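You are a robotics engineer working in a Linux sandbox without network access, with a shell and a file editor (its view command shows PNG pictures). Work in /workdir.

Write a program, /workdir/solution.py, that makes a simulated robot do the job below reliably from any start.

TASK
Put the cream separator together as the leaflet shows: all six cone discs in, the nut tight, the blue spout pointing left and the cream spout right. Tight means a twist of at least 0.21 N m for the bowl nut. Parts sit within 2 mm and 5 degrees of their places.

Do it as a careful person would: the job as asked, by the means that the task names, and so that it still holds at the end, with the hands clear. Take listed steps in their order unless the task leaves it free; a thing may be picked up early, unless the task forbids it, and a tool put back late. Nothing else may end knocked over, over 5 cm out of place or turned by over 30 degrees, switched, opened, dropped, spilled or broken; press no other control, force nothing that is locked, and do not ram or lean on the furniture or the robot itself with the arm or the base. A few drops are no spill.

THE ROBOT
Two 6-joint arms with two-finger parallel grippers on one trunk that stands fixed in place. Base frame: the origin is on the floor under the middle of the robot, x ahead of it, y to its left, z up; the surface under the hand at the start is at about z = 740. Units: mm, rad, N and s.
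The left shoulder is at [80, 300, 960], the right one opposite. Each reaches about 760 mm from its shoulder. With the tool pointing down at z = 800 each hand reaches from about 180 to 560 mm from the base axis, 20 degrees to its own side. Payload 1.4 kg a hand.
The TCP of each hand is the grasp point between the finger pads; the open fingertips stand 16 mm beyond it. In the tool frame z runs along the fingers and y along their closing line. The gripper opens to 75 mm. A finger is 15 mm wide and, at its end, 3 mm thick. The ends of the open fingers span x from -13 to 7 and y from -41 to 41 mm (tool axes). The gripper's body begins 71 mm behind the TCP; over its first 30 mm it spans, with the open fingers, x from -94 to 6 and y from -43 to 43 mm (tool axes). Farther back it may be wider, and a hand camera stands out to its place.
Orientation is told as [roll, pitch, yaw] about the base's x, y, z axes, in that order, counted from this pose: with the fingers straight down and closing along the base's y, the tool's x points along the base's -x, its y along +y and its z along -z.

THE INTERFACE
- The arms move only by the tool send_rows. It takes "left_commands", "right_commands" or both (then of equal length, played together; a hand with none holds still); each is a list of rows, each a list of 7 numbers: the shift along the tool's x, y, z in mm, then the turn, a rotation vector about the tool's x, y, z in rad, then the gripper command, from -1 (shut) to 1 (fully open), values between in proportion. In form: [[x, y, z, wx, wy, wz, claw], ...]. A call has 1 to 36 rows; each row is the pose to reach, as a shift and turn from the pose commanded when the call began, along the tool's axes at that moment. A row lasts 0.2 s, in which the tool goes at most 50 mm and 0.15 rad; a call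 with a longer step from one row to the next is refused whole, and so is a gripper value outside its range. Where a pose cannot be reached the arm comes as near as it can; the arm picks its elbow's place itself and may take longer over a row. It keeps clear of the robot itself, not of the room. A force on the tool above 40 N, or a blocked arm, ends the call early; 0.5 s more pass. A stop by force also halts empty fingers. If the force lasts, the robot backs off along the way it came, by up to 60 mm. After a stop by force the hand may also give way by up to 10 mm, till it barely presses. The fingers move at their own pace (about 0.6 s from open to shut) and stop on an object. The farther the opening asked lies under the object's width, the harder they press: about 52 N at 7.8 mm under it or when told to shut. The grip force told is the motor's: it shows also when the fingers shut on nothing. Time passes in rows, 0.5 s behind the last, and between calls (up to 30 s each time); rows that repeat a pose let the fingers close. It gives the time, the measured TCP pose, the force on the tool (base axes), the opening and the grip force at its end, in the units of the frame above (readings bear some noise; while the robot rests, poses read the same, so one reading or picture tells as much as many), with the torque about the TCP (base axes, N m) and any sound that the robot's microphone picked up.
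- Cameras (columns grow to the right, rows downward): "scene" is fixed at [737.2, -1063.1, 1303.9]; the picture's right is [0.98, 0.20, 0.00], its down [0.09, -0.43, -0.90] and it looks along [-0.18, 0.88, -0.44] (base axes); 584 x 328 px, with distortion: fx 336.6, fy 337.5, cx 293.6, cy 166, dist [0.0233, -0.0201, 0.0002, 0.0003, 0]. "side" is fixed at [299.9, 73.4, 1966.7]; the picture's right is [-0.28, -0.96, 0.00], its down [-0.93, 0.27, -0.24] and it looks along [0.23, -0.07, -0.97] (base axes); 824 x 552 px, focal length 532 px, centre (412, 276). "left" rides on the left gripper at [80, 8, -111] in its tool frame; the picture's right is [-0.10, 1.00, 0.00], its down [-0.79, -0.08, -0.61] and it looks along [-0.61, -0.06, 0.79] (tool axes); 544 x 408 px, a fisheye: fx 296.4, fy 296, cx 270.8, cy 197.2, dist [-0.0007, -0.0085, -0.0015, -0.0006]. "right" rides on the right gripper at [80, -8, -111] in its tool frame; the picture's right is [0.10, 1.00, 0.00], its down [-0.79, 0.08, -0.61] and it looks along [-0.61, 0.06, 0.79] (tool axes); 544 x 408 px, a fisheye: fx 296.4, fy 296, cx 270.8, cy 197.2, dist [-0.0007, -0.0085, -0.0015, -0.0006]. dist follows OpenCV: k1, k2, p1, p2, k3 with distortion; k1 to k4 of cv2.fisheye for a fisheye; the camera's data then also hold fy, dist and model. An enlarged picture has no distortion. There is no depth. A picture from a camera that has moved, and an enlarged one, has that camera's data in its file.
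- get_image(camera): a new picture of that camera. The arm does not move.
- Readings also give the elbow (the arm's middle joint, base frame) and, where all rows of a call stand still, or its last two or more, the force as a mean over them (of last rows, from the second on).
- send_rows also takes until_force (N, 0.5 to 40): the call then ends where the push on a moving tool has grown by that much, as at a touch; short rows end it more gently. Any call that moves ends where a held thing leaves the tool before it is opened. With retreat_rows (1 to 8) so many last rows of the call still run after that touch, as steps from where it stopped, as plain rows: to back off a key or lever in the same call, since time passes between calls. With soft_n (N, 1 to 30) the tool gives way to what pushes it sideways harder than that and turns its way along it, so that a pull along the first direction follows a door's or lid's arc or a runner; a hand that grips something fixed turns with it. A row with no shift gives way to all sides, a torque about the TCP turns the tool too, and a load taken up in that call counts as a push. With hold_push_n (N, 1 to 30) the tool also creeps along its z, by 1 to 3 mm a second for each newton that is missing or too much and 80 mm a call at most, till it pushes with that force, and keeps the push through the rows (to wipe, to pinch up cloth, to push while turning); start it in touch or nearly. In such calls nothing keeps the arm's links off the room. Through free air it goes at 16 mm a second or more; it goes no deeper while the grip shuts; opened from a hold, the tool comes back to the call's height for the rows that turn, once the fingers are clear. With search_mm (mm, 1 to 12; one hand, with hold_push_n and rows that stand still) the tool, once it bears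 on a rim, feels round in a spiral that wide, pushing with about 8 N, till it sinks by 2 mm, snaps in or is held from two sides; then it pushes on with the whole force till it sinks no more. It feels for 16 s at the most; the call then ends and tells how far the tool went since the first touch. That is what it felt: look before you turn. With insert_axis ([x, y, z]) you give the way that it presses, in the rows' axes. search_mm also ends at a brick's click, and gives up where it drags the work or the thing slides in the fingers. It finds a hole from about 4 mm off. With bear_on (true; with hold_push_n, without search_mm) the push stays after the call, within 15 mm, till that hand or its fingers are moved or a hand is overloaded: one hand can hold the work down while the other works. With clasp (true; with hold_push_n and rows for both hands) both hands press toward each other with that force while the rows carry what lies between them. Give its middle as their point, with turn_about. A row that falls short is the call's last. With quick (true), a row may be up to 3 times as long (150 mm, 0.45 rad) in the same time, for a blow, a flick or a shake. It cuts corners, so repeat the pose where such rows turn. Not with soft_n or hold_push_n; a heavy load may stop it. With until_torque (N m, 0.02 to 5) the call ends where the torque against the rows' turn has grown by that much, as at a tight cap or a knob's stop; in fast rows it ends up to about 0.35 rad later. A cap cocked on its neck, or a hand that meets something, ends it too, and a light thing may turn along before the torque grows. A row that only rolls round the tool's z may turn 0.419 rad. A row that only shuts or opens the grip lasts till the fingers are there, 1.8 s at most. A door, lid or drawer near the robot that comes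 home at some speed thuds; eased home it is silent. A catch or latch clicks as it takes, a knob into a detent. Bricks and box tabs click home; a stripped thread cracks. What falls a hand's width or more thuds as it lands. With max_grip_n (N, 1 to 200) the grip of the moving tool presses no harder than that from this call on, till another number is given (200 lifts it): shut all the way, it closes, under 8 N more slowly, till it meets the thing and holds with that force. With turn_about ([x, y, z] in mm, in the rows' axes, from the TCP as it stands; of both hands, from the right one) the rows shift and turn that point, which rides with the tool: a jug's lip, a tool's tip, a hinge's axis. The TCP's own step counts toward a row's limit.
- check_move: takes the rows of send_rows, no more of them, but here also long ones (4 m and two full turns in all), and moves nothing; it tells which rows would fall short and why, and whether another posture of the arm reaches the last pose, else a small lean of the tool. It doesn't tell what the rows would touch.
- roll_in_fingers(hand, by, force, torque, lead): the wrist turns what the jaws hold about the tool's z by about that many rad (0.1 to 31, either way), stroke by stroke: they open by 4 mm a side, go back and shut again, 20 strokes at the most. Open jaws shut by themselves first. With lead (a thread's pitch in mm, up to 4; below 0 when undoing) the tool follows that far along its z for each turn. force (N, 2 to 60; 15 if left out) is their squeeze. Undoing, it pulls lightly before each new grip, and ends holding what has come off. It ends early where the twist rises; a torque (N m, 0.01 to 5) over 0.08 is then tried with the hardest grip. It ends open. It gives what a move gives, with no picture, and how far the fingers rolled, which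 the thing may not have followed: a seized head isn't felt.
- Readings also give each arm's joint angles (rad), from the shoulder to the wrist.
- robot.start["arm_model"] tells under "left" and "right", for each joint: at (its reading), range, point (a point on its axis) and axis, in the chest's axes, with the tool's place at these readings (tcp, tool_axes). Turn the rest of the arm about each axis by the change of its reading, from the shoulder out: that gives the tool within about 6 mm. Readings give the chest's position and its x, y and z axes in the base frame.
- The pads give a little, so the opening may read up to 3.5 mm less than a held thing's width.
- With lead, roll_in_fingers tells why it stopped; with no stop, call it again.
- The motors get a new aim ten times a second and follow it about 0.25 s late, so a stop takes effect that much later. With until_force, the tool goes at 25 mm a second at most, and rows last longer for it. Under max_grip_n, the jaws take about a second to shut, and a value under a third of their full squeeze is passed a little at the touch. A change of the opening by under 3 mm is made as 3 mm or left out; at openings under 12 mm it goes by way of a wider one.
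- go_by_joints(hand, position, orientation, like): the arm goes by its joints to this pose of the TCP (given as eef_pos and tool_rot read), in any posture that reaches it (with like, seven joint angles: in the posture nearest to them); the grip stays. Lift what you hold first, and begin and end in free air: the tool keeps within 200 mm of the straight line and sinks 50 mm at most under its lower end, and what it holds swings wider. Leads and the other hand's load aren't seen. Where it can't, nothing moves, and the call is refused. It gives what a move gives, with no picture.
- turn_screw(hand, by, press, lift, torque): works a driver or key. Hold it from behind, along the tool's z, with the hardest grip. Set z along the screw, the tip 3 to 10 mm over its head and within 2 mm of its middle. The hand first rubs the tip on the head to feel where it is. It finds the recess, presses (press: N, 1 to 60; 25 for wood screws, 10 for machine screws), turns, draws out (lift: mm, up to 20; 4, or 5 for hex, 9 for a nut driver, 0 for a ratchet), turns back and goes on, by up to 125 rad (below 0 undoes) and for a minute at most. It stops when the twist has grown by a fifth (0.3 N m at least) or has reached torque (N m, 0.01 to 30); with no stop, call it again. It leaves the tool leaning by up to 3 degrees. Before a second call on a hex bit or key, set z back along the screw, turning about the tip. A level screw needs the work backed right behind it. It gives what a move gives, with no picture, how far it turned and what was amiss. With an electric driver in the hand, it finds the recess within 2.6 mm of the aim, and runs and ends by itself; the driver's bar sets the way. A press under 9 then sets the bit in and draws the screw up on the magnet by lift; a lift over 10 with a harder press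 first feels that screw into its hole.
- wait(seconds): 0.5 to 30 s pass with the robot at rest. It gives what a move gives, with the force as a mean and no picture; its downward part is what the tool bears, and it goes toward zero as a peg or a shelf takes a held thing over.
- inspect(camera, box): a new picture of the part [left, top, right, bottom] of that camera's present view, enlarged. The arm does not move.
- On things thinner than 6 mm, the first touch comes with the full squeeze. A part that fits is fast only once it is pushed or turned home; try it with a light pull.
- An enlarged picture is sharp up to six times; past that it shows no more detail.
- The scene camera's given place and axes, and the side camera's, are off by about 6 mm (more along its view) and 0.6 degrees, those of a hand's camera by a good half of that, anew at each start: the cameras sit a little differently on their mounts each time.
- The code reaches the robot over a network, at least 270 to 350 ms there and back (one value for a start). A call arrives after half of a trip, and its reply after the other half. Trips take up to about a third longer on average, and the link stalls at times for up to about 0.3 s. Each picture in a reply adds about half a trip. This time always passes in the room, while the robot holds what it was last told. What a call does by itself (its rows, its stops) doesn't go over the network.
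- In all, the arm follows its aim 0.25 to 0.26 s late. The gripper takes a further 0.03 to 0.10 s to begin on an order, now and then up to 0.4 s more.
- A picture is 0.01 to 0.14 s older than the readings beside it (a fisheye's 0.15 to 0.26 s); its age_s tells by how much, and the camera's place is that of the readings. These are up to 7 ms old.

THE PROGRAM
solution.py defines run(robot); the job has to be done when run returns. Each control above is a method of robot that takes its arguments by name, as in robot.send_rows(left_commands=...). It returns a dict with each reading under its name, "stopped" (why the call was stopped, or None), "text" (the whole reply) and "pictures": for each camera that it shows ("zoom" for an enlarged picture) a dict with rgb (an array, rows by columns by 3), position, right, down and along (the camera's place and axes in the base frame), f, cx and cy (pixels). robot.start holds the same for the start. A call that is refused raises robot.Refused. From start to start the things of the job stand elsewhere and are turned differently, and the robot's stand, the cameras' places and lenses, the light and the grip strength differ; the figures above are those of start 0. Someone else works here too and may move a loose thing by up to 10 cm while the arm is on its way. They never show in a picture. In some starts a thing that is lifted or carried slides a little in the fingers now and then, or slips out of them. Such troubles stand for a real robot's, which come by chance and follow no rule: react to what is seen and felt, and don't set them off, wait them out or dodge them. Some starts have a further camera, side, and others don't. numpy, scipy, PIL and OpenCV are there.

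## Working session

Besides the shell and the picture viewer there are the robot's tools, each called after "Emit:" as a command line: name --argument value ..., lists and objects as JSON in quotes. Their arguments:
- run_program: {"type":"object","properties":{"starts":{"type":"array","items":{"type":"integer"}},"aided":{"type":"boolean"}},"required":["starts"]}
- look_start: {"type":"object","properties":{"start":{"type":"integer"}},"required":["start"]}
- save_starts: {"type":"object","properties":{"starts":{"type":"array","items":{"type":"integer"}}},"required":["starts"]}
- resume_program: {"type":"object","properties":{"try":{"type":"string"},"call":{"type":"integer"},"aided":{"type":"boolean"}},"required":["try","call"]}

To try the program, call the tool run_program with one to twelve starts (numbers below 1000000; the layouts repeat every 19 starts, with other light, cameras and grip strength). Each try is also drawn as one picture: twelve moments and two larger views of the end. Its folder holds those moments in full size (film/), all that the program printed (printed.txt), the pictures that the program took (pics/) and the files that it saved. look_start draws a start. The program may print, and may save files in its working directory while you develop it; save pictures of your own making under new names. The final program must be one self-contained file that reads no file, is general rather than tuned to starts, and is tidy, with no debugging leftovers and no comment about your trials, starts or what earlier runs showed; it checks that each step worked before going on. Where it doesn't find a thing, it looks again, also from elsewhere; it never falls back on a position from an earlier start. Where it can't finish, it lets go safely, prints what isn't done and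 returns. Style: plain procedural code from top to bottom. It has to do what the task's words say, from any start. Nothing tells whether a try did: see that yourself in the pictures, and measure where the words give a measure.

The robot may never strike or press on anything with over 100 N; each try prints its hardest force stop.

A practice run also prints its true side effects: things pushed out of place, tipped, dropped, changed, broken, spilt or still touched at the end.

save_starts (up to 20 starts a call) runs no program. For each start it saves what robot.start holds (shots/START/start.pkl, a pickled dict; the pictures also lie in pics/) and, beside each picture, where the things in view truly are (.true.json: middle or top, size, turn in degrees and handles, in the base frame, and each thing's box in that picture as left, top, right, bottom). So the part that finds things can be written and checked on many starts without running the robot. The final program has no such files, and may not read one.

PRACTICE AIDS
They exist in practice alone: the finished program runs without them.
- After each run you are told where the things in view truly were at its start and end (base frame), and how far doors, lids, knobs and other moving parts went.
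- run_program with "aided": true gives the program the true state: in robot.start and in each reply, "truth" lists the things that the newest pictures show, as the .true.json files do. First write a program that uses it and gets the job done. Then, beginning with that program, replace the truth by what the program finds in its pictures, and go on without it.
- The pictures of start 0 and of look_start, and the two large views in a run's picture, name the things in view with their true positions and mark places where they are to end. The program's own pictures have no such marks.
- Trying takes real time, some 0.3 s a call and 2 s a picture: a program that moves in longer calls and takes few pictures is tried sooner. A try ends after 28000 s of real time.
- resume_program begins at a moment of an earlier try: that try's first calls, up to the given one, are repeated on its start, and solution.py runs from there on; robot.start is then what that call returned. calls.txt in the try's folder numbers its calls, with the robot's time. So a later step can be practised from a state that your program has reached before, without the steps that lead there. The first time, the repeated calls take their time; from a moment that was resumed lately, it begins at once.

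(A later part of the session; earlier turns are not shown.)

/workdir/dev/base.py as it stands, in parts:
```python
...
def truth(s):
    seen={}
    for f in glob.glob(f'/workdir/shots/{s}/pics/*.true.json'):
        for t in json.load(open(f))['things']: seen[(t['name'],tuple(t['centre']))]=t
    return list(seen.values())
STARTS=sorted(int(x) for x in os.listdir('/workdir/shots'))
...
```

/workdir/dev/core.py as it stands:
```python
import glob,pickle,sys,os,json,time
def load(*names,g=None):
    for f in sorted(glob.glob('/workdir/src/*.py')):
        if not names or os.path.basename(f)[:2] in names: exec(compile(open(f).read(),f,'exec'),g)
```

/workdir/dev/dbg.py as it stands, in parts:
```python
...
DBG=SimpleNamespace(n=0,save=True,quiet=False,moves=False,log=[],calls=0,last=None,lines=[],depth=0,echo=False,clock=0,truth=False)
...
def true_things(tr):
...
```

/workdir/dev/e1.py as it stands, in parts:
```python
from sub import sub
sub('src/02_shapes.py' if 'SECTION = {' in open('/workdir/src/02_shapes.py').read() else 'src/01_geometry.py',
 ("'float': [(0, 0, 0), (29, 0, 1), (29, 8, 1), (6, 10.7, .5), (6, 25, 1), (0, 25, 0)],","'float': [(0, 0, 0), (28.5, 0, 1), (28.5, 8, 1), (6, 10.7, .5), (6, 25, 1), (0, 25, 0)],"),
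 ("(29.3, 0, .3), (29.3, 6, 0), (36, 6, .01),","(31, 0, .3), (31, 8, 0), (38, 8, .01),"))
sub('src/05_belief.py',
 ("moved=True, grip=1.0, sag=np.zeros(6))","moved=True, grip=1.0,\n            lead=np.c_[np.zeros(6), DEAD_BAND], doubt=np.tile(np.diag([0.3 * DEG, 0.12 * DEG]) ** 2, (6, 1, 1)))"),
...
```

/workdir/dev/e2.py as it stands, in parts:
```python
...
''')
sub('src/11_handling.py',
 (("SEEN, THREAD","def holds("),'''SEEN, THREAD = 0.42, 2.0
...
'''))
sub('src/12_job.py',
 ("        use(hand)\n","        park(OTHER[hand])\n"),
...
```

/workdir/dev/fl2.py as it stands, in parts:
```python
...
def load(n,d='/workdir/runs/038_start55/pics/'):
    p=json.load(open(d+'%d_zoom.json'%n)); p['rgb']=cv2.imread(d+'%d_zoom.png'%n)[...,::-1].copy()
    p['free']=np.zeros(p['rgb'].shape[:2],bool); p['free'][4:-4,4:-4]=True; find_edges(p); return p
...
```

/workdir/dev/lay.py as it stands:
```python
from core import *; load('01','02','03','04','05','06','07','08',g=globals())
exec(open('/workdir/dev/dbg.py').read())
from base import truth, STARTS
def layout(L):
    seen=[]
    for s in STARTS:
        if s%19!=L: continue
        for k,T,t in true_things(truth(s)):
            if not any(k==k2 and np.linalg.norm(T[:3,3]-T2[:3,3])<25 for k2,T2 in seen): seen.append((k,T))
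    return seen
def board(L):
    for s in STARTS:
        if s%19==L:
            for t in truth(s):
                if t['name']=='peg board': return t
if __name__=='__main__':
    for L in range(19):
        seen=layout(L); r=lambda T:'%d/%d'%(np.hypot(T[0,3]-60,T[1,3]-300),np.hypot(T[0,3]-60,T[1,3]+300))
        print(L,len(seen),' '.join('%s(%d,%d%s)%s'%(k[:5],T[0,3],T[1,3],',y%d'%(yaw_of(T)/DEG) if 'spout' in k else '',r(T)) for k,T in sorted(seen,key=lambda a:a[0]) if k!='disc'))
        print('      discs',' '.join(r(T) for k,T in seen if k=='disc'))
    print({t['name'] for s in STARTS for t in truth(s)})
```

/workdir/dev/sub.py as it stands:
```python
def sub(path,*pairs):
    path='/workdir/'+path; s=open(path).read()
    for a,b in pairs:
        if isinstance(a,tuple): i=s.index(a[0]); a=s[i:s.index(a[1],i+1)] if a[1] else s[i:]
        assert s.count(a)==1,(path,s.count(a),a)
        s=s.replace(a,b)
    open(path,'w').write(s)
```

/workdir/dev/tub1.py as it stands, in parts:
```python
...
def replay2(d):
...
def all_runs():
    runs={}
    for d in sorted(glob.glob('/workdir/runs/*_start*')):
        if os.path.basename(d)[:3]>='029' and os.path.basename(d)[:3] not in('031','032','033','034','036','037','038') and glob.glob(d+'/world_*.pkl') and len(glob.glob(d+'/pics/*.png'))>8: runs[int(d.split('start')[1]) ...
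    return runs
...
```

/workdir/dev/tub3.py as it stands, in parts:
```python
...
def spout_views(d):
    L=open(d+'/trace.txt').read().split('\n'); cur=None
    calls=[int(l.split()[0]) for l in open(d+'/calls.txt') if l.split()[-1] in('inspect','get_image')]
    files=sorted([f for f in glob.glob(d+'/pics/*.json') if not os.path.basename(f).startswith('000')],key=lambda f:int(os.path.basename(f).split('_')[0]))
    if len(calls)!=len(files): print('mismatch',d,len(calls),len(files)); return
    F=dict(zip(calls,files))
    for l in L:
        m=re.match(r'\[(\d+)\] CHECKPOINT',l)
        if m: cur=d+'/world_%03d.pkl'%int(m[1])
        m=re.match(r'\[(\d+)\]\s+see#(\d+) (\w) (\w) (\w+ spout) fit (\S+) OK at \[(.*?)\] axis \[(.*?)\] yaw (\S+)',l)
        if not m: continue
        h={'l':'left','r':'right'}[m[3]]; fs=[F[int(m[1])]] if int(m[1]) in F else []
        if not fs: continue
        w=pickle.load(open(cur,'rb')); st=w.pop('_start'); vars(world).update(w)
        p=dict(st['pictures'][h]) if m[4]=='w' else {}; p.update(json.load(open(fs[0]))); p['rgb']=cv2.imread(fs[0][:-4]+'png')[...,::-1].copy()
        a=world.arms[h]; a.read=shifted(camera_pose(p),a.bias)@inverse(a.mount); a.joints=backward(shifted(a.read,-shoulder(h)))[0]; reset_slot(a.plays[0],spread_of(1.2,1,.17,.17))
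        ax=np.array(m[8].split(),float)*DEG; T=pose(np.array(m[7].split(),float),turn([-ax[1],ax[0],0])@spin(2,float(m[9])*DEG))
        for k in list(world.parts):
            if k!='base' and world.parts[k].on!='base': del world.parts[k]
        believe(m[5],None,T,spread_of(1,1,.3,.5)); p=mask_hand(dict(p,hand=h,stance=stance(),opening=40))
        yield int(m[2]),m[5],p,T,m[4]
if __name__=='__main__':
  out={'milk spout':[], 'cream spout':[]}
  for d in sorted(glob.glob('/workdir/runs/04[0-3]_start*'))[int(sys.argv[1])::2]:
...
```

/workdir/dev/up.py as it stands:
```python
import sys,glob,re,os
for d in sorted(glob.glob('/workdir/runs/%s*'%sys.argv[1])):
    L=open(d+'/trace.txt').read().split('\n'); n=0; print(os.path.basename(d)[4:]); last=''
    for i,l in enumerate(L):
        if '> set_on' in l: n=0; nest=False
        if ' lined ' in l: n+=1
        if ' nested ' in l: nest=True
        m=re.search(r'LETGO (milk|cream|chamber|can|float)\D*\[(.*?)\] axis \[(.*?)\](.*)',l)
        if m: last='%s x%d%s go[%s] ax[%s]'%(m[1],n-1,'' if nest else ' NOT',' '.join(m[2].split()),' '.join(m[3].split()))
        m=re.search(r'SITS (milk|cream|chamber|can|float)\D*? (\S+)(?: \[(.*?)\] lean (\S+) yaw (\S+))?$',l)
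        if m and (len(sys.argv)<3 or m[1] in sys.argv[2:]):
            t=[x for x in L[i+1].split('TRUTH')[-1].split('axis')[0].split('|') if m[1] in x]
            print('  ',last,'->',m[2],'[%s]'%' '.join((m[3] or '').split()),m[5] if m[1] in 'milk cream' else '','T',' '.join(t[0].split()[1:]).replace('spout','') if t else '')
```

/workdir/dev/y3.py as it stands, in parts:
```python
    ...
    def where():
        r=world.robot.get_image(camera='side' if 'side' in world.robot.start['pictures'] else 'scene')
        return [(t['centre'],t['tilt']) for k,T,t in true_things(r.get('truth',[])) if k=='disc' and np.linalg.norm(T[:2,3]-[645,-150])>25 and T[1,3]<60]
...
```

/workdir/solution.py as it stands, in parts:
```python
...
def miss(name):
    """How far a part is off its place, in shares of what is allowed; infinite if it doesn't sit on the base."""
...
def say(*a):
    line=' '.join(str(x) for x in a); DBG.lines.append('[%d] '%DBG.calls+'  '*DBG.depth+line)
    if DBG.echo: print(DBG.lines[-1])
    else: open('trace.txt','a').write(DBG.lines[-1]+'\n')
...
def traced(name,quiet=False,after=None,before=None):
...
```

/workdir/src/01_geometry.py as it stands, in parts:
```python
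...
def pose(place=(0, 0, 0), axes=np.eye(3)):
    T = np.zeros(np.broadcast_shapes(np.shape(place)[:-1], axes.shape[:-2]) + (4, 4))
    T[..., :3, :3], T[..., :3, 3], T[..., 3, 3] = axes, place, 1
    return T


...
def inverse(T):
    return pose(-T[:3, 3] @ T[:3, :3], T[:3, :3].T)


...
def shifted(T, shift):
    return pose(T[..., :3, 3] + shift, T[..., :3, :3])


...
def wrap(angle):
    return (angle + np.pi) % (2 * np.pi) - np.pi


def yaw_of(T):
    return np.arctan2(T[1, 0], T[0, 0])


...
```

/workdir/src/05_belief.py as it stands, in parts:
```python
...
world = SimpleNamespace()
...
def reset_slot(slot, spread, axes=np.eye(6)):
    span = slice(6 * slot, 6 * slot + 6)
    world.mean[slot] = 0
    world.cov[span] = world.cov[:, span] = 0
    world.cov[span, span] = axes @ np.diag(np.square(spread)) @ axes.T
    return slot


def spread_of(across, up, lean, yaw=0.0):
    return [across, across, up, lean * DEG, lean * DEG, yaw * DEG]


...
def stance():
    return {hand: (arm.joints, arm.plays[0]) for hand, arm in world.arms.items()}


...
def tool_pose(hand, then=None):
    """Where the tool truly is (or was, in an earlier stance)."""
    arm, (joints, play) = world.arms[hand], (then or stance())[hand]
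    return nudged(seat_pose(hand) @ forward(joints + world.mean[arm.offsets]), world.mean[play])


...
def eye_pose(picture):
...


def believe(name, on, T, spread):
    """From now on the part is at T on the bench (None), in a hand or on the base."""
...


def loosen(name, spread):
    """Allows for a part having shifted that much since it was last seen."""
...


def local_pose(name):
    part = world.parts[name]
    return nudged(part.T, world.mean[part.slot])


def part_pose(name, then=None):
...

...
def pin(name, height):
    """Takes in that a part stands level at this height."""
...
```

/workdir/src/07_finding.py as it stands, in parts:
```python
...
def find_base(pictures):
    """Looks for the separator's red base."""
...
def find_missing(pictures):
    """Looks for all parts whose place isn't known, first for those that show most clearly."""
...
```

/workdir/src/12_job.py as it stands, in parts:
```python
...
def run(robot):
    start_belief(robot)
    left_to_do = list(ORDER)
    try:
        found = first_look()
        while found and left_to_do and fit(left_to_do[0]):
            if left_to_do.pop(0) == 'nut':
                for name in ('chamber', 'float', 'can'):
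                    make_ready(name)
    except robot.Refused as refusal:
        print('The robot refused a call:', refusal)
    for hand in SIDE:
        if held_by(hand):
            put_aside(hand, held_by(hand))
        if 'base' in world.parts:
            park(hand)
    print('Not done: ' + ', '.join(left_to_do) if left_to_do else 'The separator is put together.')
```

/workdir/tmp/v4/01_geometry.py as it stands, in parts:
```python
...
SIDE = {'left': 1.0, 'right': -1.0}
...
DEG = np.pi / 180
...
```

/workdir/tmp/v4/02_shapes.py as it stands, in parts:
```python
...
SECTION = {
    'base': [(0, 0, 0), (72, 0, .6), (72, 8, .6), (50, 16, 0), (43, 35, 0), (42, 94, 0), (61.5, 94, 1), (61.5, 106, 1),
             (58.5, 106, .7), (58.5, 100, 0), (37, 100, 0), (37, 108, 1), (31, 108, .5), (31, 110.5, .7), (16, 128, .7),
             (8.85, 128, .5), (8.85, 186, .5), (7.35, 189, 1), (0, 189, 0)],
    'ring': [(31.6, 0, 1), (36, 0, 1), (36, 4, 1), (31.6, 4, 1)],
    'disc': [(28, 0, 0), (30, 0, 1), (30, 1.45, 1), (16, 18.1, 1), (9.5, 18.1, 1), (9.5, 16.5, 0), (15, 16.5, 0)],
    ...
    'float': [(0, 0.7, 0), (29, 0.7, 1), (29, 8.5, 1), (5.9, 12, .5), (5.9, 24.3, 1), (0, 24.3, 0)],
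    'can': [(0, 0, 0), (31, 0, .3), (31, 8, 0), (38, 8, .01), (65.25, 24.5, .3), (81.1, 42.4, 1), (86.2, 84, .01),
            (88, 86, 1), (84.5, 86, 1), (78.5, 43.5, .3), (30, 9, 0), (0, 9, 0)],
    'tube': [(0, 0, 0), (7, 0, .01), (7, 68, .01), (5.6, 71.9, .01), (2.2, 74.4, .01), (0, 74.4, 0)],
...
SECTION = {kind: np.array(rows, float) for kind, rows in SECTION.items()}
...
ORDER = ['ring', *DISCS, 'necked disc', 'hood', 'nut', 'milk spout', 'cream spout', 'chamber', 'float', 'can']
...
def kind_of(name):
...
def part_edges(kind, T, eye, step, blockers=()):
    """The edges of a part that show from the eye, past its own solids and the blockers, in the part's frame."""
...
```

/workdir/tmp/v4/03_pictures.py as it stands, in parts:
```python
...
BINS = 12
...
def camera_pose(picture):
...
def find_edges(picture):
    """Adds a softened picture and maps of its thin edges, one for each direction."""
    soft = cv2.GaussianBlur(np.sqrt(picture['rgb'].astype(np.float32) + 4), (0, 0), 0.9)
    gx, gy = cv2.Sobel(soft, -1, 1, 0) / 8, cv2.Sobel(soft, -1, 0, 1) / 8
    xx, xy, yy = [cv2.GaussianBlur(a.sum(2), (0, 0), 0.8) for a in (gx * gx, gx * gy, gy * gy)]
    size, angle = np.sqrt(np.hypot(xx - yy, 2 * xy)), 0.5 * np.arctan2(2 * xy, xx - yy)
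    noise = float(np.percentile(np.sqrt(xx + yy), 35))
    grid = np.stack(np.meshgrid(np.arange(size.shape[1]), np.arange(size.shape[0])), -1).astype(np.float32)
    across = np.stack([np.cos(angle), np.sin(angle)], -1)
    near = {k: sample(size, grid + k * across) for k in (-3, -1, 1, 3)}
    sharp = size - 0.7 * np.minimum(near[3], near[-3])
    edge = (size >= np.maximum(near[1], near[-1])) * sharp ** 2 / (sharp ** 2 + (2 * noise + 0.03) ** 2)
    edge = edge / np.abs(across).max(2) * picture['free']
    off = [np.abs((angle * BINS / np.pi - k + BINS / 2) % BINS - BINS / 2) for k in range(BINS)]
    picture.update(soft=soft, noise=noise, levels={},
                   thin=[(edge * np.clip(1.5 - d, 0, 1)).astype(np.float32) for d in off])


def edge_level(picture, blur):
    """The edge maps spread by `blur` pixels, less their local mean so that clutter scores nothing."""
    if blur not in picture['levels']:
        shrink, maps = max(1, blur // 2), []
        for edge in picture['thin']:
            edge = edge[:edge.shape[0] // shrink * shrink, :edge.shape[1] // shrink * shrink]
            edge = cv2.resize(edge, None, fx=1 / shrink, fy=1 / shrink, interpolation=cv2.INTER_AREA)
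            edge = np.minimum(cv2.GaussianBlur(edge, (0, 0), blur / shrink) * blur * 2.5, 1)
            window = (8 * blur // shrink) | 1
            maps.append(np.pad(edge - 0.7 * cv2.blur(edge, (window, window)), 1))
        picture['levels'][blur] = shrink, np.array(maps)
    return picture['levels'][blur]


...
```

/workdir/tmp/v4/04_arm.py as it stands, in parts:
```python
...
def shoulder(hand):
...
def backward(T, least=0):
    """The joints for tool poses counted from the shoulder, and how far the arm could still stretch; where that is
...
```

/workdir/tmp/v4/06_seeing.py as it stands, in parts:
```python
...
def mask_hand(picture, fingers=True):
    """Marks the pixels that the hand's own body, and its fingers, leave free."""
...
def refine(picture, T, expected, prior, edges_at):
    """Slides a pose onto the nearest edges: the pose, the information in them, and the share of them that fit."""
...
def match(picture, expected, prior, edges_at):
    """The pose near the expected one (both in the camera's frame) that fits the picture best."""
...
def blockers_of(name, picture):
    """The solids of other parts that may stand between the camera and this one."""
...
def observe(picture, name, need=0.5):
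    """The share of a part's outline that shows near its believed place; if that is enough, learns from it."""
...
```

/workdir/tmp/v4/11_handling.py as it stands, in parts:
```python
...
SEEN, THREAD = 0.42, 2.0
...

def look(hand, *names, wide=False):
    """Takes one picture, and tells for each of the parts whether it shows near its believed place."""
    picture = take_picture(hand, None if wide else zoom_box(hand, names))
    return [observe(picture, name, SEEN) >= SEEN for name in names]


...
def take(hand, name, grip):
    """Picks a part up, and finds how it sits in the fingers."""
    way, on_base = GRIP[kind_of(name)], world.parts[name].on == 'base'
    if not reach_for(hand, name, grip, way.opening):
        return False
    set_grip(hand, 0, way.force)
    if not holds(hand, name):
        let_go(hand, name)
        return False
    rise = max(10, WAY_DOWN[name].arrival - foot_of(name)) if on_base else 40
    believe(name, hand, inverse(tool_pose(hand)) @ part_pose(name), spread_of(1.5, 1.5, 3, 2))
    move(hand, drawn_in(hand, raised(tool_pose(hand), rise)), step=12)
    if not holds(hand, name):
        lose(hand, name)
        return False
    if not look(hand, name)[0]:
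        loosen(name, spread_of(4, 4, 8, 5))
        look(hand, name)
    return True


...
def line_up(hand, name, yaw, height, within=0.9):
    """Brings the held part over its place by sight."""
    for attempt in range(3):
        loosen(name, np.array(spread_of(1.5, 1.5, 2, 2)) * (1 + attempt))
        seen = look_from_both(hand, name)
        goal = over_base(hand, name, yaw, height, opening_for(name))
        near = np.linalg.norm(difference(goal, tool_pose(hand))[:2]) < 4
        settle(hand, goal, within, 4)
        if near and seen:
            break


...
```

View /workdir/tmp/a.png

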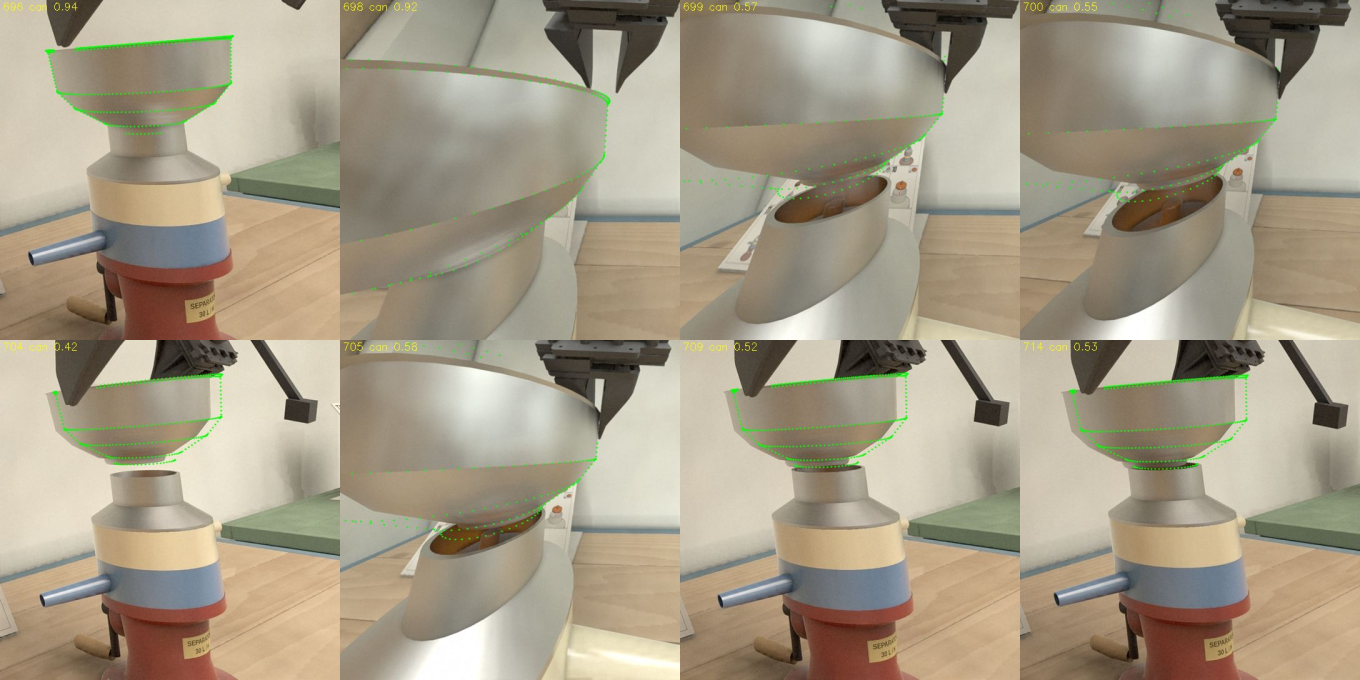

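```bash
cd /workdir/dev && cat > /tmp/e.py <<'E'
from sub import sub
sub('src/05_belief.py',('''def local_pose(name):''','''def slacken(name, shift, degrees):
    """Allows for a held part having slid that far in the fingers, and swung that far about them."""
    span = slice(6 * world.parts[name].slot, 6 * world.parts[name].slot + 6)
    swing = np.vstack([np.cross(local_pose(name)[:3, 3], np.eye(3)), np.eye(3)]) * degrees * DEG
    world.cov[span, span] += swing @ swing.T + np.diag(np.square(spread_of(shift, shift, degrees / 2, degrees / 2)))


def local_pose(name):'''))
sub('src/11_handling.py',('''def look(hand, *names, wide=False):''','''def shows(picture, name):
    """Whether a part shows near its believed place. One that is held and fits poorly is sought more widely."""
    before = world.mean.copy(), world.cov.copy()
    fit = observe(picture, name, SEEN)
    if world.parts[name].on in SIDE and fit < 0.66:
        after, (world.mean, world.cov), need = (world.mean, world.cov), before, max(SEEN, fit + 0.1)
        slacken(name, 3, 6)
        if observe(picture, name, need) >= need:
            return True
        world.mean, world.cov = after
    return fit >= SEEN


def look(hand, *names, wide=False):'''),("return [observe(picture, name, SEEN) >= SEEN for name in names]","return [shows(picture, name) for name in names]"),
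("""    if not look(hand, name)[0]:
        loosen(name, spread_of(4, 4, 8, 5))
        look(hand, name)
    return True
""","""    slacken(name, 1.2, 3)
    look(hand, name)
    return True
"""),("inverse(tool_pose(hand)) @ part_pose(name), spread_of(1.5, 1.5, 3, 2))","inverse(tool_pose(hand)) @ part_pose(name), spread_of(1, 1, 1.5, 1))"),
("loosen(name, np.array(spread_of(1.5, 1.5, 2, 2)) * (1 + attempt))","slacken(name, 1.3 * (1 + attempt), 1.8 * (1 + attempt))"))
E
PYTHONPATH=. python /tmp/e.py
cat > can1.py <<'E'
exec(open('tub3.py').read().split("if __name__=='__main__':\n  out")[0].replace(r"(\w+ spout) fit (\S+) OK at \[(.*?)\] axis \[(.*?)\] yaw (\S+)",r"(can) fit (\S+) OK at \[(.*?)\] axis \[(.*?)\]()").replace("float(m[9])","0").replace("opening=40","opening=6"))
for i,n,p,T,z in spout_views('/workdir/runs/043_start64'):
    if i in (699,700,705,710,715):
        believe(n,'right',inverse(tool_pose('right'))@T,spread_of(1,1,1.5,1)); slacken(n,1.3,1.8); t=time.time()
        DBG.quiet=False; DBG.echo=True; print(i,shows(p,n),time.time()-t)
E
python can1.py
cat > dep.py <<'E'
import re,glob,numpy as np,collections
np.set_printoptions(precision=2,suppress=True)
S=collections.defaultdict(list)
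for f in glob.glob('/workdir/runs/04[0-3]_start*/trace.txt'):
    L=open(f).read().split('\n'); state={}
    for l in L:
        m=re.match(r'\[\d+\]\s+(LETGO|> take \w+) ([a-z ]+?) [\[<]',l)
        if m: state[m[2]]='free' if m[1]=='LETGO' else 'held'
        m=re.match(r'\[(\d+)\]\s+see#(\d+) (\w) (\w) ([a-z ]+) fit (\S+) OK at \[(.*?)\] axis \[(.*?)\].* inno \[(.*?)\]',l)
        if m and float(m[6])>0.6:
            at=np.array(m[7].split(),float); n=m[5]
            if n=='base' or state.get(n)=='free' and at[2]>800: S[n,m[3]].append([*np.array(m[9].split(),float),*np.array(m[8].split(),float)])
for k in sorted(S): print(k,len(S[k]),np.median(S[k],0),np.std(S[k],0))
E
python dep.py
```

```text
[0] see#1 r z can fit 0.73 OK at [653.07 -47.46 984.52] axis [-6.36 -0.78] inno [-0.27 -4.86 10.35]
699 True 0.11476302146911621
[0] see#2 r z can fit 0.57 OK at [645.26 -48.55 983.62] axis [0.09 0.49] inno [-0.45 -0.83  1.67]
[0] see#3 r z can fit 0.72 OK at [653.91 -47.82 982.6 ] axis [0.36 0.9 ] inno [-0.63 -4.06  9.79]
700 True 0.20131516456604004
[0] see#4 r z can fit 0.73 OK at [656.53 -48.35 973.49] axis [0.22 0.24] inno [-0.43 -3.77  7.83]
705 True 0.11206793785095215
[0] see#5 r z can fit 0.75 OK at [655.58 -48.2  969.13] axis [-0.01  0.18] inno [-0.24 -4.13  8.01]
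710 True 0.11660528182983398
[0] see#6 r z can fit 0.59 OK at [649.4  -48.71 974.12] axis [-0.21 -0.1 ] inno [ 0.08 -0.97  2.52]
[0] see#7 r z can fit 0.74 OK at [656.51 -47.3  973.1 ] axis [0.01 0.42] inno [-0.17 -3.86  9.25]
715 True 0.18884706497192383
('base', 'l') 482 [-0.2  0.1  0.5 -0.3 -0.3] [0.98 1.88 1.78 0.21 0.2 ]
('base', 'r') 292 [-0.1  0.7  0.6 -0.3  0. ] [0.92 1.39 1.26 0.18 0.18]
('can', 'l') 13 [ 2.5  0.3 -4.  -0.6  0. ] [1.38 0.96 1.95 3.21 0.19]
('can', 'r') 13 [ 2.   0.1 -2.3 -0.3 -0.1] [2.34 0.73 3.26 3.21 0.17]
('chamber', 'l') 120 [ 0.   0.  -0.2 -0.4  0. ] [0.95 0.73 1.75 0.18 0.18]
('chamber', 'r') 116 [ 0.25  0.3   0.8  -0.4   0.  ] [1.5  0.62 1.01 0.17 0.09]
('cream spout', 'l') 54 [ 0.25  0.4  -1.05 -0.3   0.  ] [0.93 0.95 2.25 0.24 0.21]
('cream spout', 'r') 61 [ 0.9  0.3  0.7 -0.4  0. ] [1.33 0.52 0.98 0.23 0.14]
('float', 'l') 6 [-1.35 -0.95  5.05 -0.55  0.15] [0.57 0.54 2.21 0.23 0.16]
('float', 'r') 6 [ 1.15 -1.5   7.   -0.55 -0.35] [0.8  1.12 2.66 0.12 0.21]
('hood', 'l') 122 [ 0.2  0.4 -0.5 -0.4  0. ] [0.62 0.67 1.33 0.37 0.16]
('hood', 'r') 131 [-0.1  0.3  0.  -0.4  0. ] [0.49 0.57 1.03 0.34 0.19]
('milk spout', 'l') 43 [ 0.1  0.4 -0.7 -0.3  0. ] [1.11 0.75 1.55 0.18 0.16]
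('milk spout', 'r') 48 [ 0.25  0.    0.75 -0.3   0.  ] [1.33 0.84 0.91 0.24 0.16]
('necked disc', 'l') 17 [-1.8 -1.3  4.4 -0.4  0. ] [2.45 1.73 4.66 0.25 0.17]
('necked disc', 'r') 17 [-0.1  0.1  1.  -0.4  0. ] [1.09 0.94 1.59 0.2  0.18]
('nut', 'l') 38 [-0.25  0.25 -0.4  -0.55 -0.2 ] [0.9  0.69 2.31 0.45 0.54]
('nut', 'r') 40 [ 0.9  -0.45  0.75 -0.4  -0.1 ] [1.22 0.92 3.   0.61 0.59]
```

```bash
cd /workdir/dev && cat > can2.py <<'E'
exec(open('tub3.py').read().split("def spout_views")[0])
def free_views(d,name):
    """pictures in which the part stands free on the base, with the belief of that stage and the truth"""
    L=open(d+'/trace.txt').read().split('\n'); cur=None; free=False; pend=[]
    calls=[int(l.split()[0]) for l in open(d+'/calls.txt') if l.split()[-1] in('inspect','get_image')]
    files=sorted([f for f in glob.glob(d+'/pics/*.json') if not os.path.basename(f).startswith('000')],key=lambda f:int(os.path.basename(f).split('_')[0]))
    if len(calls)!=len(files): return
    F=dict(zip(calls,files))
    for l in L:
        m=re.match(r'\[(\d+)\] CHECKPOINT',l)
        if m: cur=d+'/world_%03d.pkl'%int(m[1])
        if 'LETGO '+name in l: free=True; pend=[]
        m=re.match(r'\[(\d+)\]\s+see#(\d+) (\w) (\w) '+name+r' fit (\S+)',l)
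        if m and free and int(m[1]) in F: pend.append((m[3],m[4],F[int(m[1])],int(m[2])))
        if 'TRUTH' in l and free:
            free=False; tr={}
            for t in l.split('TRUTH')[1].split(' axis')[0].split('|'):
                q=re.match(r'\s*([a-z ]+) \[(.*?)\] z(\d+) t(\d+)',t)
                if q: tr[q[1]]=np.r_[np.array(q[2].split(),float),float(q[3]),float(q[4])]
            if name in tr and tr[name][3]==0 and 'hood' in tr:
                ps=[]
                w=pickle.load(open(cur,'rb')); st=w.pop('_start'); w.setdefault('tube_seen',{}); vars(world).update(w)
                for k in list(world.parts):
                    if k!='base' and world.parts[k].on!='base': del world.parts[k]
                for h,z,f,i in pend:
                    h={'l':'left','r':'right'}[h]; p=dict(st['pictures'][h]) if z=='w' else {}; p.update(json.load(open(f))); p['rgb']=cv2.imread(f[:-4]+'png')[...,::-1].copy()
                    a=world.arms[h]; a.read=shifted(camera_pose(p),a.bias)@inverse(a.mount); a.joints=backward(shifted(a.read,-shoulder(h)))[0]
                    a.plays=a.plays[-1:]+a.plays[:-1]; reset_slot(a.plays[0],spread_of(1.2,1,.17,.17)); ps.append(mask_hand(dict(p,hand=h,stance=stance(),opening=75,no=i)))
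                yield ps,{k:v[:2]-tr['hood'][:2] for k,v in tr.items()}
def runs_(pat='04[0-3]'): return [d for d in sorted(glob.glob('/workdir/runs/'+pat+'_start*')) if os.path.exists(d+'/trace.txt') and os.path.exists(d+'/calls.txt')]
if __name__=='__main__':
  S0=SECTION['can'].copy(); res={}
  for d in runs_():
    for ps,tr in free_views(d,'can'):
        kept=world.mean.copy(),world.cov.copy()
        for sr,sz in ((1,1),(1.008,1),(1.016,1),(1.012,1.012),(1.012,.99)):
            world.mean,world.cov=kept[0].copy(),kept[1].copy(); SECTION['can']=S0.copy(); SECTION['can'][:,0]*=np.where(S0[:,0]>40,sr,1); SECTION['can'][:,1]*=sz
            believe('chamber','base',pose([*tr['chamber'],172.3]),spread_of(.7,.2,.2)); believe('can','base',pose([0,0,220]),spread_of(2,1.5,1.5)); fits=[]; dep=[]
            for p in ps:
                if p is ps[-1]: observe(p,'base')
                observe(p,'chamber'); fits.append(observe(p,'can')); T,E,_=DBG.match; dep.append(100*(np.linalg.norm(T[:3,3])/np.linalg.norm(E[:3,3])-1))
            z=local_pose('can')[2,3]-220; pin('can',220)
            res.setdefault((sr,sz),[]).append([*(local_pose('can')[:2,3]-tr['can']),z,fits[0],fits[-1],dep[0],dep[-1]])
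  for k,v in res.items(): print(k,len(v),np.mean(v,0),np.std(v,0)[:3])
E
python can2.py; grep -h -A8 '"milk can"\|"float"' ../shots/0/pics/*scene.true.json | tr -d ' \n' | cut -c1-600
```

```text
{"time_s":0.0,"things":[{"name":"sealingring","centre":[395.0,323.0,762.0],"size":[72.0,72.0,4.0],"yaw":-91.0,"tilt":0,"foot_top_z":[760.0,764.0],"box":[272,138,288,144]},{"name":"conedisc","centre":[394.0,235.0,769.0],"size":[60.0,60.0,18.0],"yaw":-91.0,"tilt":0,"foot_top_z":[760.0,778.0],"box":[268,142,282,151]},{"name":"conedisc","centre":[393.0,147.0,769.0],"size":[60.0,60.0,18.0],"yaw":-91.0,"tilt":0,"foot_top_z":[760.0,778.0],"box":[264,151,277,159]},{"name":"conedisc","centre":[392.0,59.0,769.0],"size":[60.0,60.0,18.0],"yaw":-91.0,"tilt":0,"foot_top_z":[760.0,778.0],"box":[255,159,271,1Traceback (most recent call last):
  File "/workdir/dev/can2.py", line 42, in <module>
    z=local_pose('can')[2,3]-220; pin('can',220)
                                  ~~~^^^^^^^^^^^
  File "/workdir/src/05_belief.py", line 159, in pin
    learn(shared, prior, np.linalg.solve(information + np.linalg.inv(prior), information @ error), information)
                                                       ~~~~~~~~~~~~~^^^^^^^
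    ainv = _umath_linalg.inv(a, signature=signature)
    raise LinAlgError("Singular matrix")
numpy.linalg.LinAlgError: Singular matrix
```

```bash
cd /workdir/dev && sed -i 's/spread_of(2,1.5,1.5))/spread_of(2,1.5,1.5,3))/' can2.py && python can2.py; python - <<'E'
import json
for t in json.load(open('/workdir/shots/0/pics/000_scene.true.json'))['things']:
    if t['name'] in('milk can','float','float chamber','cream spout','milk spout'): print(t['name'],t['size'],t['foot_top_z'])
E
```

```text
(1, 1) 12 [-0.89  0.21 -0.15  0.8   0.83 -0.76 -1.02] [0.66 0.49 0.37]
(1.008, 1) 12 [-0.72  0.21  0.2   0.78  0.81 -0.21 -0.57] [0.63 0.49 0.3 ]
(1.016, 1) 12 [-0.49  0.19  0.57  0.74  0.78  0.34 -0.17] [0.61 0.5  0.21]
(1.012, 1.012) 12 [-0.68  0.18 -0.18  0.8   0.84  0.43  0.09] [0.64 0.51 0.25]
(1.012, 0.99) 12 [-0.24  0.34  0.72  0.71  0.76 -0.    0.19] [0.56 0.46 0.32]
milk spout [197.0, 123.0, 60.0] [740.0, 800.0]
cream spout [197.0, 123.0, 42.0] [740.0, 782.0]
float chamber [123.0, 123.0, 56.0] [740.0, 796.0]
float [58.0, 58.0, 25.0] [740.0, 765.0]
milk can [176.0, 176.0, 86.0] [740.0, 826.0]
```

```bash
cd /workdir/dev && cat > can3.py <<'E'
exec(open('can2.py').read().split("if __name__")[0])
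from scipy.optimize import minimize
S0=SECTION['can'].copy(); data=[]
for d in runs_():
    for ps,tr in free_views(d,'can'):
        believe('chamber','base',pose([*tr['chamber'],172.3]),spread_of(.4,.2,.2)); believe('can','base',pose([*tr['can'],220.3]),spread_of(.3,.1,.1,3))
        for p in ps:
            if p is ps[-1]: observe(p,'base')
            observe(p,'chamber')
        for p in ps:
            back=inverse(eye_pose(p)); E=back@part_pose('can',p['stance']); u=E[:3,3]/np.linalg.norm(E[:3,3])
            prior=np.diag(np.square([.7]*3+[.2*DEG]*3)); prior[:3,:3]-=np.outer(u,u)*0.48
            for k in('thin','levels'): p.pop(k)
            data.append((p,E,prior,[(s,back@T) for s,T in blockers_of('can',p)]))
def shape(x):
    S=S0.copy(); S[4,:2]+=x[0:2]; S[5,:2]+=x[2:4]; S[6,0]+=x[4]; S[7,0]+=x[5]; S[6:9,1]+=x[6]; return S
def cost(x):
    SECTION['can']=shape(x)
    return -np.mean([refine(p,E,E,pr,lambda T,px:part_edges('can',T,np.zeros(3),px*np.linalg.norm(T[:3,3])/p['f'],b))[2] for p,E,pr,b in data])
x=np.zeros(7); c=cost(x); print(c)
for step in (.6,.4,.2):
    for rep in range(2):
        for k in range(7):
            for s in (1,-1):
                y=x.copy(); y[k]+=s*step; e=cost(y)
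                if e<c-0.0005: x,c=y,e; break
    print(step,c,x,flush=True)
print(shape(x))
E
python can3.py
```

```text
-0.623854460611322
0.6 -0.718851643160001 [ 1.2  0.   0.6 -0.6  0.6  0.6  0. ]
0.4 -0.718851643160001 [ 1.2  0.   0.6 -0.6  0.6  0.6  0. ]
0.2 -0.7242985248334611 [ 1.   0.   0.6 -0.4  0.8  0.6  0. ]
[[ 0.    0.    0.  ]
 [31.    0.    0.3 ]
 [31.    8.    0.  ]
 [38.    8.    0.01]
 [66.25 24.5   0.3 ]
 [81.7  42.    1.  ]
 [87.   84.    0.01]
 [88.6  86.    1.  ]
 [84.5  86.    1.  ]
 [78.5  43.5   0.3 ]
 [30.    9.    0.  ]
 [ 0.    9.    0.  ]]
```

```bash
cd /workdir/dev && cat > /tmp/e.py <<'E'
from sub import sub
sub('src/02_shapes.py',("(65.25, 24.5, .3), (81.1, 42.4, 1), (86.2, 84, .01),\n            (88, 86, 1)","(66.2, 24.5, .3), (81.7, 42, 1), (87, 84, .01),\n            (88.4, 86, 1)"))
E
PYTHONPATH=. python /tmp/e.py; sed -i 's/for sr,sz in .*/for sr,sz in ((1,1),(1.005,1)):/' can2.py; python can2.py
cat > fl3.py <<'E'
exec(open('can2.py').read().split("if __name__")[0])
S0=SECTION['float'].copy(); res={}
for d in runs_():
    for ps,tr in free_views(d,'float'):
        kept=world.mean.copy(),world.cov.copy()
        for sr,top,st in ((29,24.3,5.9),(28.3,24.3,5.9),(29,25,5.9),(29,24.3,5.6),(29,23.6,5.9)):
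            world.mean,world.cov=kept[0].copy(),kept[1].copy(); S=SECTION['float']=S0.copy(); S[1:3,0]=sr; S[4:,1]=top; S[3:5,0]=st
            believe('chamber','base',pose([*tr['chamber'],172.3]),spread_of(.7,.2,.2)); believe('float','base',pose([0,0,198.3]),spread_of(2,.2,.2,3)); fits=[]; dep=[]
            for p in ps:
                if p is ps[1]: observe(p,'base')
                observe(p,'chamber'); fits.append(observe(p,'float',.42)); T,E,_=DBG.match; dep.append(100*(np.linalg.norm(T[:3,3])/np.linalg.norm(E[:3,3])-1))
            res.setdefault((sr,top,st),[]).append([*(local_pose('float')[:2,3]-tr['float']),fits[0],fits[-1],dep[0],dep[-1]])
for k,v in res.items(): print(k,len(v),np.mean(v,0),np.std(v,0)[:2])
E
python fl3.py; python up.py 043 chamber float | grep -v "^start.*$"
```

```text
(1, 1) 12 [-0.6   0.29  0.5   0.72  0.83 -0.07 -0.29] [0.6  0.55 0.24]
(1.005, 1) 12 [-0.51  0.28  0.74  0.74  0.81  0.24 -0.  ] [0.58 0.54 0.19]
(29, 24.3, 5.9) 6 [-0.35 -0.27  0.79  0.81  2.54  1.81] [0.55 0.51]
(28.3, 24.3, 5.9) 6 [-0.48 -0.27  0.74  0.78  1.15  1.12] [0.6  0.52]
(29, 25, 5.9) 6 [-0.36 -0.26  0.8   0.79  3.66  2.54] [0.45 0.44]
(29, 24.3, 5.6) 6 [-0.63 -0.26  0.8   0.75 -0.26 -1.12] [0.51 0.53]
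(29, 23.6, 5.9) 6 [ 0.26 -0.16  0.76  0.71  3.63  1.04] [0.99 0.51]
   chamber x2 go[-0.3 0.2 172.6] ax[0.1 -0.] -> 0.52 [-1. 0.1 172.4]  T [595. 0.] z912 t0
   float x1 go[0.2 1.1 199.2] ax[-0.2 -0.2] -> 0.59 [-0.2 1.2 198.3]  T [595. 1.] z938 t0
   chamber x1 go[-0.2 -0.1 172.8] ax[-0.1 0.] -> 0.30 [-0.6 0.1 172.2]  T [ 595. -100.] z912 t0
   float x1 go[0.8 0. 199.2] ax[-0.2 -0.] -> 0.66 [0.6 1.2 198.2]  T [596. -99.] z938 t0
   chamber x1 go[-0.4 0.3 173.] ax[0. 0.] -> 0.89 [-0.8 1.6 172.5]  T [644. -49.] z912 t0
   chamber x5 go[-1.2 0.3 172.8] ax[-0. 0.1] -> 0.68 [-1.3 0.5 172.4]  T [644. -49.] z912 t0
   float x1 go[-0.9 1.2 199.3] ax[0.2 0.] -> 0.65 [-0.6 1.2 198.4]  T [644. -48.] z938 t0
   chamber x3 go[-0.1 -0.1 172.9] ax[0.1 0.1] -> 0.06 [0. 0.1 172.4]  T [ 595. -100.] z912 t0
   float x1 go[0.3 -0.1 199.7] ax[0.1 -0.] -> 0.21 [0.3 -0.3 198.4]  T [ 595. -100.] z938 t0
   chamber x1 go[0.5 -0.2 174.] ax[-0.1 -0.] -> 0.34 [0.5 0.4 172.6]  T [646. -99.] z912 t0
   float x1 go[0.5 0.1 200.3] ax[-0.1 -0.] -> 0.20 [0.4 -0.2 198.5]  T [ 645. -100.] z938 t0
   chamber x6 go[0. 0.6 173.6] ax[-0.1 -0.] -> 0.39 [0.1 0.8 172.6]  T [595. -99.] z912 t0
   float x1 go[0.2 0.6 199.2] ax[-0.2 0.1] -> 0.16 [0.1 0.3 198.4]  T [ 595. -100.] z938 t0
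```

```bash
cd /workdir/dev && cat > /tmp/e.py <<'E'
from sub import sub
sub('src/03_pictures.py',('''"""Adds a softened picture and maps of its thin edges, one for each direction."""''','''"""Adds a softened picture, and maps of its thin edges and of their directions."""'''),
("""    off = [np.abs((angle * BINS / np.pi - k + BINS / 2) % BINS - BINS / 2) for k in range(BINS)]
    picture.update(soft=soft, noise=noise, levels={},
                   thin=[(edge * np.clip(1.5 - d, 0, 1)).astype(np.float32) for d in off])
""","""    picture.update(soft=soft, noise=noise, levels={}, thin=edge, direction=angle * BINS / np.pi % BINS)
"""),('''"""The edge maps spread by `blur` pixels, less their local mean so that clutter scores nothing."""''','''"""The edges of each direction, spread by `blur` pixels, less their local mean so that clutter scores nothing."""'''),
("""        for edge in picture['thin']:
""","""        for k in range(BINS):
            off = BINS / 2 - np.abs(np.abs(picture['direction'] - k) - BINS / 2)
            edge = picture['thin'] * np.clip(1.5 - off, 0, 1)
"""),("shrink, np.array(maps)","shrink, np.array(maps, np.float16)"))
E
PYTHONPATH=. python /tmp/e.py
cat > det6.py <<'E'
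exec(open('tub1.py').read().split("if __name__=='__main__':\n  runs=all")[0])
runs=all_runs(); todo=sorted(runs)[int(sys.argv[1])::2] if len(sys.argv)==2 else map(int,sys.argv[2:])
for s in todo:
    pics=replay2(runs[s]); true=layout(s%19); t0=time.time(); ok=find_base(pics); find_missing(pics); err={}
    for n in world.parts:
        if n!='base':
            P=part_pose(n); T=min([T for k,T in true if k==kind_of(n)],key=lambda T:np.linalg.norm(T[:3,3]-P[:3,3])); err[n]=np.linalg.norm(T[:3,3]-P[:3,3])+('spout' in n)*abs(wrap(yaw_of(P)-yaw_of(T)))/DEG
    w=max(err,key=err.get); m=[n for n in ORDER if n not in world.parts]
    if m or err[w]>9 or not all(world.tube_seen.values()): print(s,ok,'missing',m,'worst',w,'%.1f'%err[w],'time',round(time.time()-t0),world.tube_seen,flush=True)
import resource; print('peak MB',resource.getrusage(0).ru_maxrss/1024,'time',round(time.time()-t0),pics[0]['thin'].dtype,pics[0]['direction'].dtype)
E
(python det6.py 0 & python det6.py 1; wait)
```

```text
26 True missing [] worst chamber 4.5 time 15 {'cream spout': np.True_, 'milk spout': np.False_}
32 True missing [] worst milk spout 13.5 time 16 {'cream spout': np.True_, 'milk spout': np.True_}
37 True missing [] worst milk spout 9.1 time 17 {'cream spout': np.True_, 'milk spout': np.True_}
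39 True missing [] worst milk spout 14.6 time 17 {'cream spout': np.True_, 'milk spout': np.True_}
46 True missing [] worst milk spout 13.4 time 18 {'cream spout': np.True_, 'milk spout': np.True_}
49 True missing [] worst milk spout 12.7 time 22 {'cream spout': np.True_, 'milk spout': np.True_}
64 True missing [] worst milk spout 7.1 time 18 {'cream spout': np.True_, 'milk spout': np.False_}
peak MB 316.8984375 time 17 float32 float32
peak MB 317.29296875 time 18 float32 float32
```

```bash
cd /workdir/dev && python - <<'E'
exec(open('lay.py').read().split("if __name__")[0])
for L in (13,1,8,11,18):
    print(L,[(s,[(T[:2,3].round().tolist(),t['yaw']) for k,T,t in true_things(truth(s)) if k=='milk spout']) for s in STARTS if s%19==L][:4])
E
grep -h "see#.*milk spout" ../runs/04[0-2]_start{32,39,46,49}/trace.txt | cut -c1-110 | awk '/\] [0-9 ]*see/||1' | head -0; for s in 32 39 46 49; do f=$(ls -d ../runs/0[34]*_start$s | tail -1); echo $f; grep "see#.*milk spout" $f/trace.txt | head -3 | cut -c1-120; done
```

```text
13 [(13, [([690.0, 226.0], 89.0)]), (32, [([690.0, 226.0], 89.0)]), (51, [([690.0, 226.0], 89.0)]), (1001, [([690.0, 226.0], 89.0)])]
1 [(1, [([701.0, 30.0], 84.0)]), (20, [([701.0, 30.0], 84.0)]), (39, [([701.0, 30.0], 84.0)]), (58, [([701.0, 30.0], 84.0)])]
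8 [(8, [([652.0, 179.0], 105.0)]), (27, [([652.0, 179.0], 105.0)]), (46, [([652.0, 179.0], 105.0)])]
11 [(11, [([647.0, 105.0], 95.0)]), (30, [([647.0, 105.0], 95.0)]), (49, [([647.0, 105.0], 95.0)]), (345678, [([647.0, 105.0], 95.0)])]
18 [(18, [([658.0, 83.0], -87.0)]), (37, [([658.0, 83.0], -87.0)]), (56, [([658.0, 83.0], -87.0)]), (55555, [([658.0, 83.0], -87.0)])]

../runs/035_start39
[358]       see#210 l w milk spout fit 0.63 OK at [704.1  25.1 738.9] axis [0.9 0.1] yaw 82.1 inno [-3.1 -0.2  0.6]
[358]       see#211 l w milk spout fit 0.61 OK at [708.1  23.3 736. ] axis [ 0.8 -0. ] yaw 81.7 inno [-0.7 -2.2  5. ]
[358]       see#212 l w milk spout fit 0.63 OK at [704.3  25.9 738.4] axis [1. 0.] yaw 81.5 inno [ 0.5 -1.3  1.4]
../runs/030_start46
[517]     see#247 l w milk spout fit 0.69 OK at [652.6 181.1 742.2] axis [ 0.1 -0.3] yaw 99.8 inno [-2.3  3.6  1.6]
[519]     see#248 l w milk spout fit 0.74 OK at [653.  180.9 742.4] axis [-0.3 -0.1] yaw 103.5 inno [0.1 0.9 0.4]
[528]     see#249 l w milk spout fit 0.73 OK at [655.3 180.8 780.9] axis [-0.4  0.2] yaw 106.5 inno [1.3 0.4 1.6]
../runs/041_start49
[18]       see#1 l w milk spout fit 0.72 OK at [650.3 105.7 743.2] axis [-0.7  0.1] yaw 102.3 inno [-1.8  6.3  1.3]
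[20]       see#2 l z milk spout fit 0.68 OK at [650.  105.7 743.7] axis [-0.8  0. ] yaw 94.8 inno [-0.2  1.6 -0.8]
[26]       see#3 l z milk spout fit 0.68 OK at [641.4 106.8 783.6] axis [-0.8  0.7] yaw 96.7 inno [2.6 0.4 1.5]grep: ../runs/04[0-2]_start32/trace.txt: No such file or directory
grep: ../runs/04[0-2]_start39/trace.txt: No such file or directory
grep: ../runs/04[0-2]_start46/trace.txt: No such file or directory
ls: cannot access '../runs/0[34]*_start32': No such file or directory
grep: /trace.txt: No such file or directory
```

```bash
cd /workdir/dev && cat > /tmp/e.py <<'E'
from sub import sub
sub('src/12_job.py',("""    print('Not done: ' + ', '.join(left_to_do) if left_to_do else 'The separator is put together.')""",
"""    amiss = [name for name in ORDER if name in left_to_do or miss(name) > 1]
    print('Not done: ' + ', '.join(amiss) if amiss else 'The separator is put together.')"""))
E
PYTHONPATH=. python /tmp/e.py; cat >> full.py <<'E'
traced('find_tube',after=lambda r,n:say('TUBE',world.tube_seen))
_run2=run
def run(robot):
    _run2(robot)
    import resource; say('PEAK',resource.getrusage(0).ru_maxrss//1024)
    say('FINAL',*['%s %s'%(o,local_pose(o)[:2,3]) for o in ORDER[10:] if o in world.parts and world.parts[o].on=='base'])
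E
cd ..; dev/mk.sh dev/full.py; python -m pyflakes solution.py 2>/dev/null | head; python -c "import solution"; cat dev/res.py | head -30
```

```text
import sys,glob,re,os
for d in sorted(glob.glob('/workdir/runs/%s_*'%sys.argv[1])):
    L=open(d+'/trace.txt').read().split('\n'); P=open(d+'/printed.txt').read().strip().split('\n')
    takes={}
    for l in L:
        m=re.search(r'> (take|draw_near|put_aside|find_again|set_down) (?:left |right )?([a-z]+(?: \d)?)',l)
        if m: takes.setdefault(m[2],[]).append(m[1][0] if m[1]!='find_again' else 'F')
    odd=' '.join('%s:%s'%(k,''.join(v)) for k,v in takes.items() if len(v)>1)
    st=[l for l in L if 'STACK' in l]
    print(os.path.basename(d)[9:],'L%d'%(int(d.split('start')[-1])%19),'|',odd,'| strokes',sum('stroke' in l for l in L),'stops',sum('STOPPED' in l and 'torque' not in l for l in L),'|',' / '.join(p[:70] for p in P[-4:] if p),'|',re.sub(r'\s+',' ',st[-1].split('STACK')[1]) if st else '')
```

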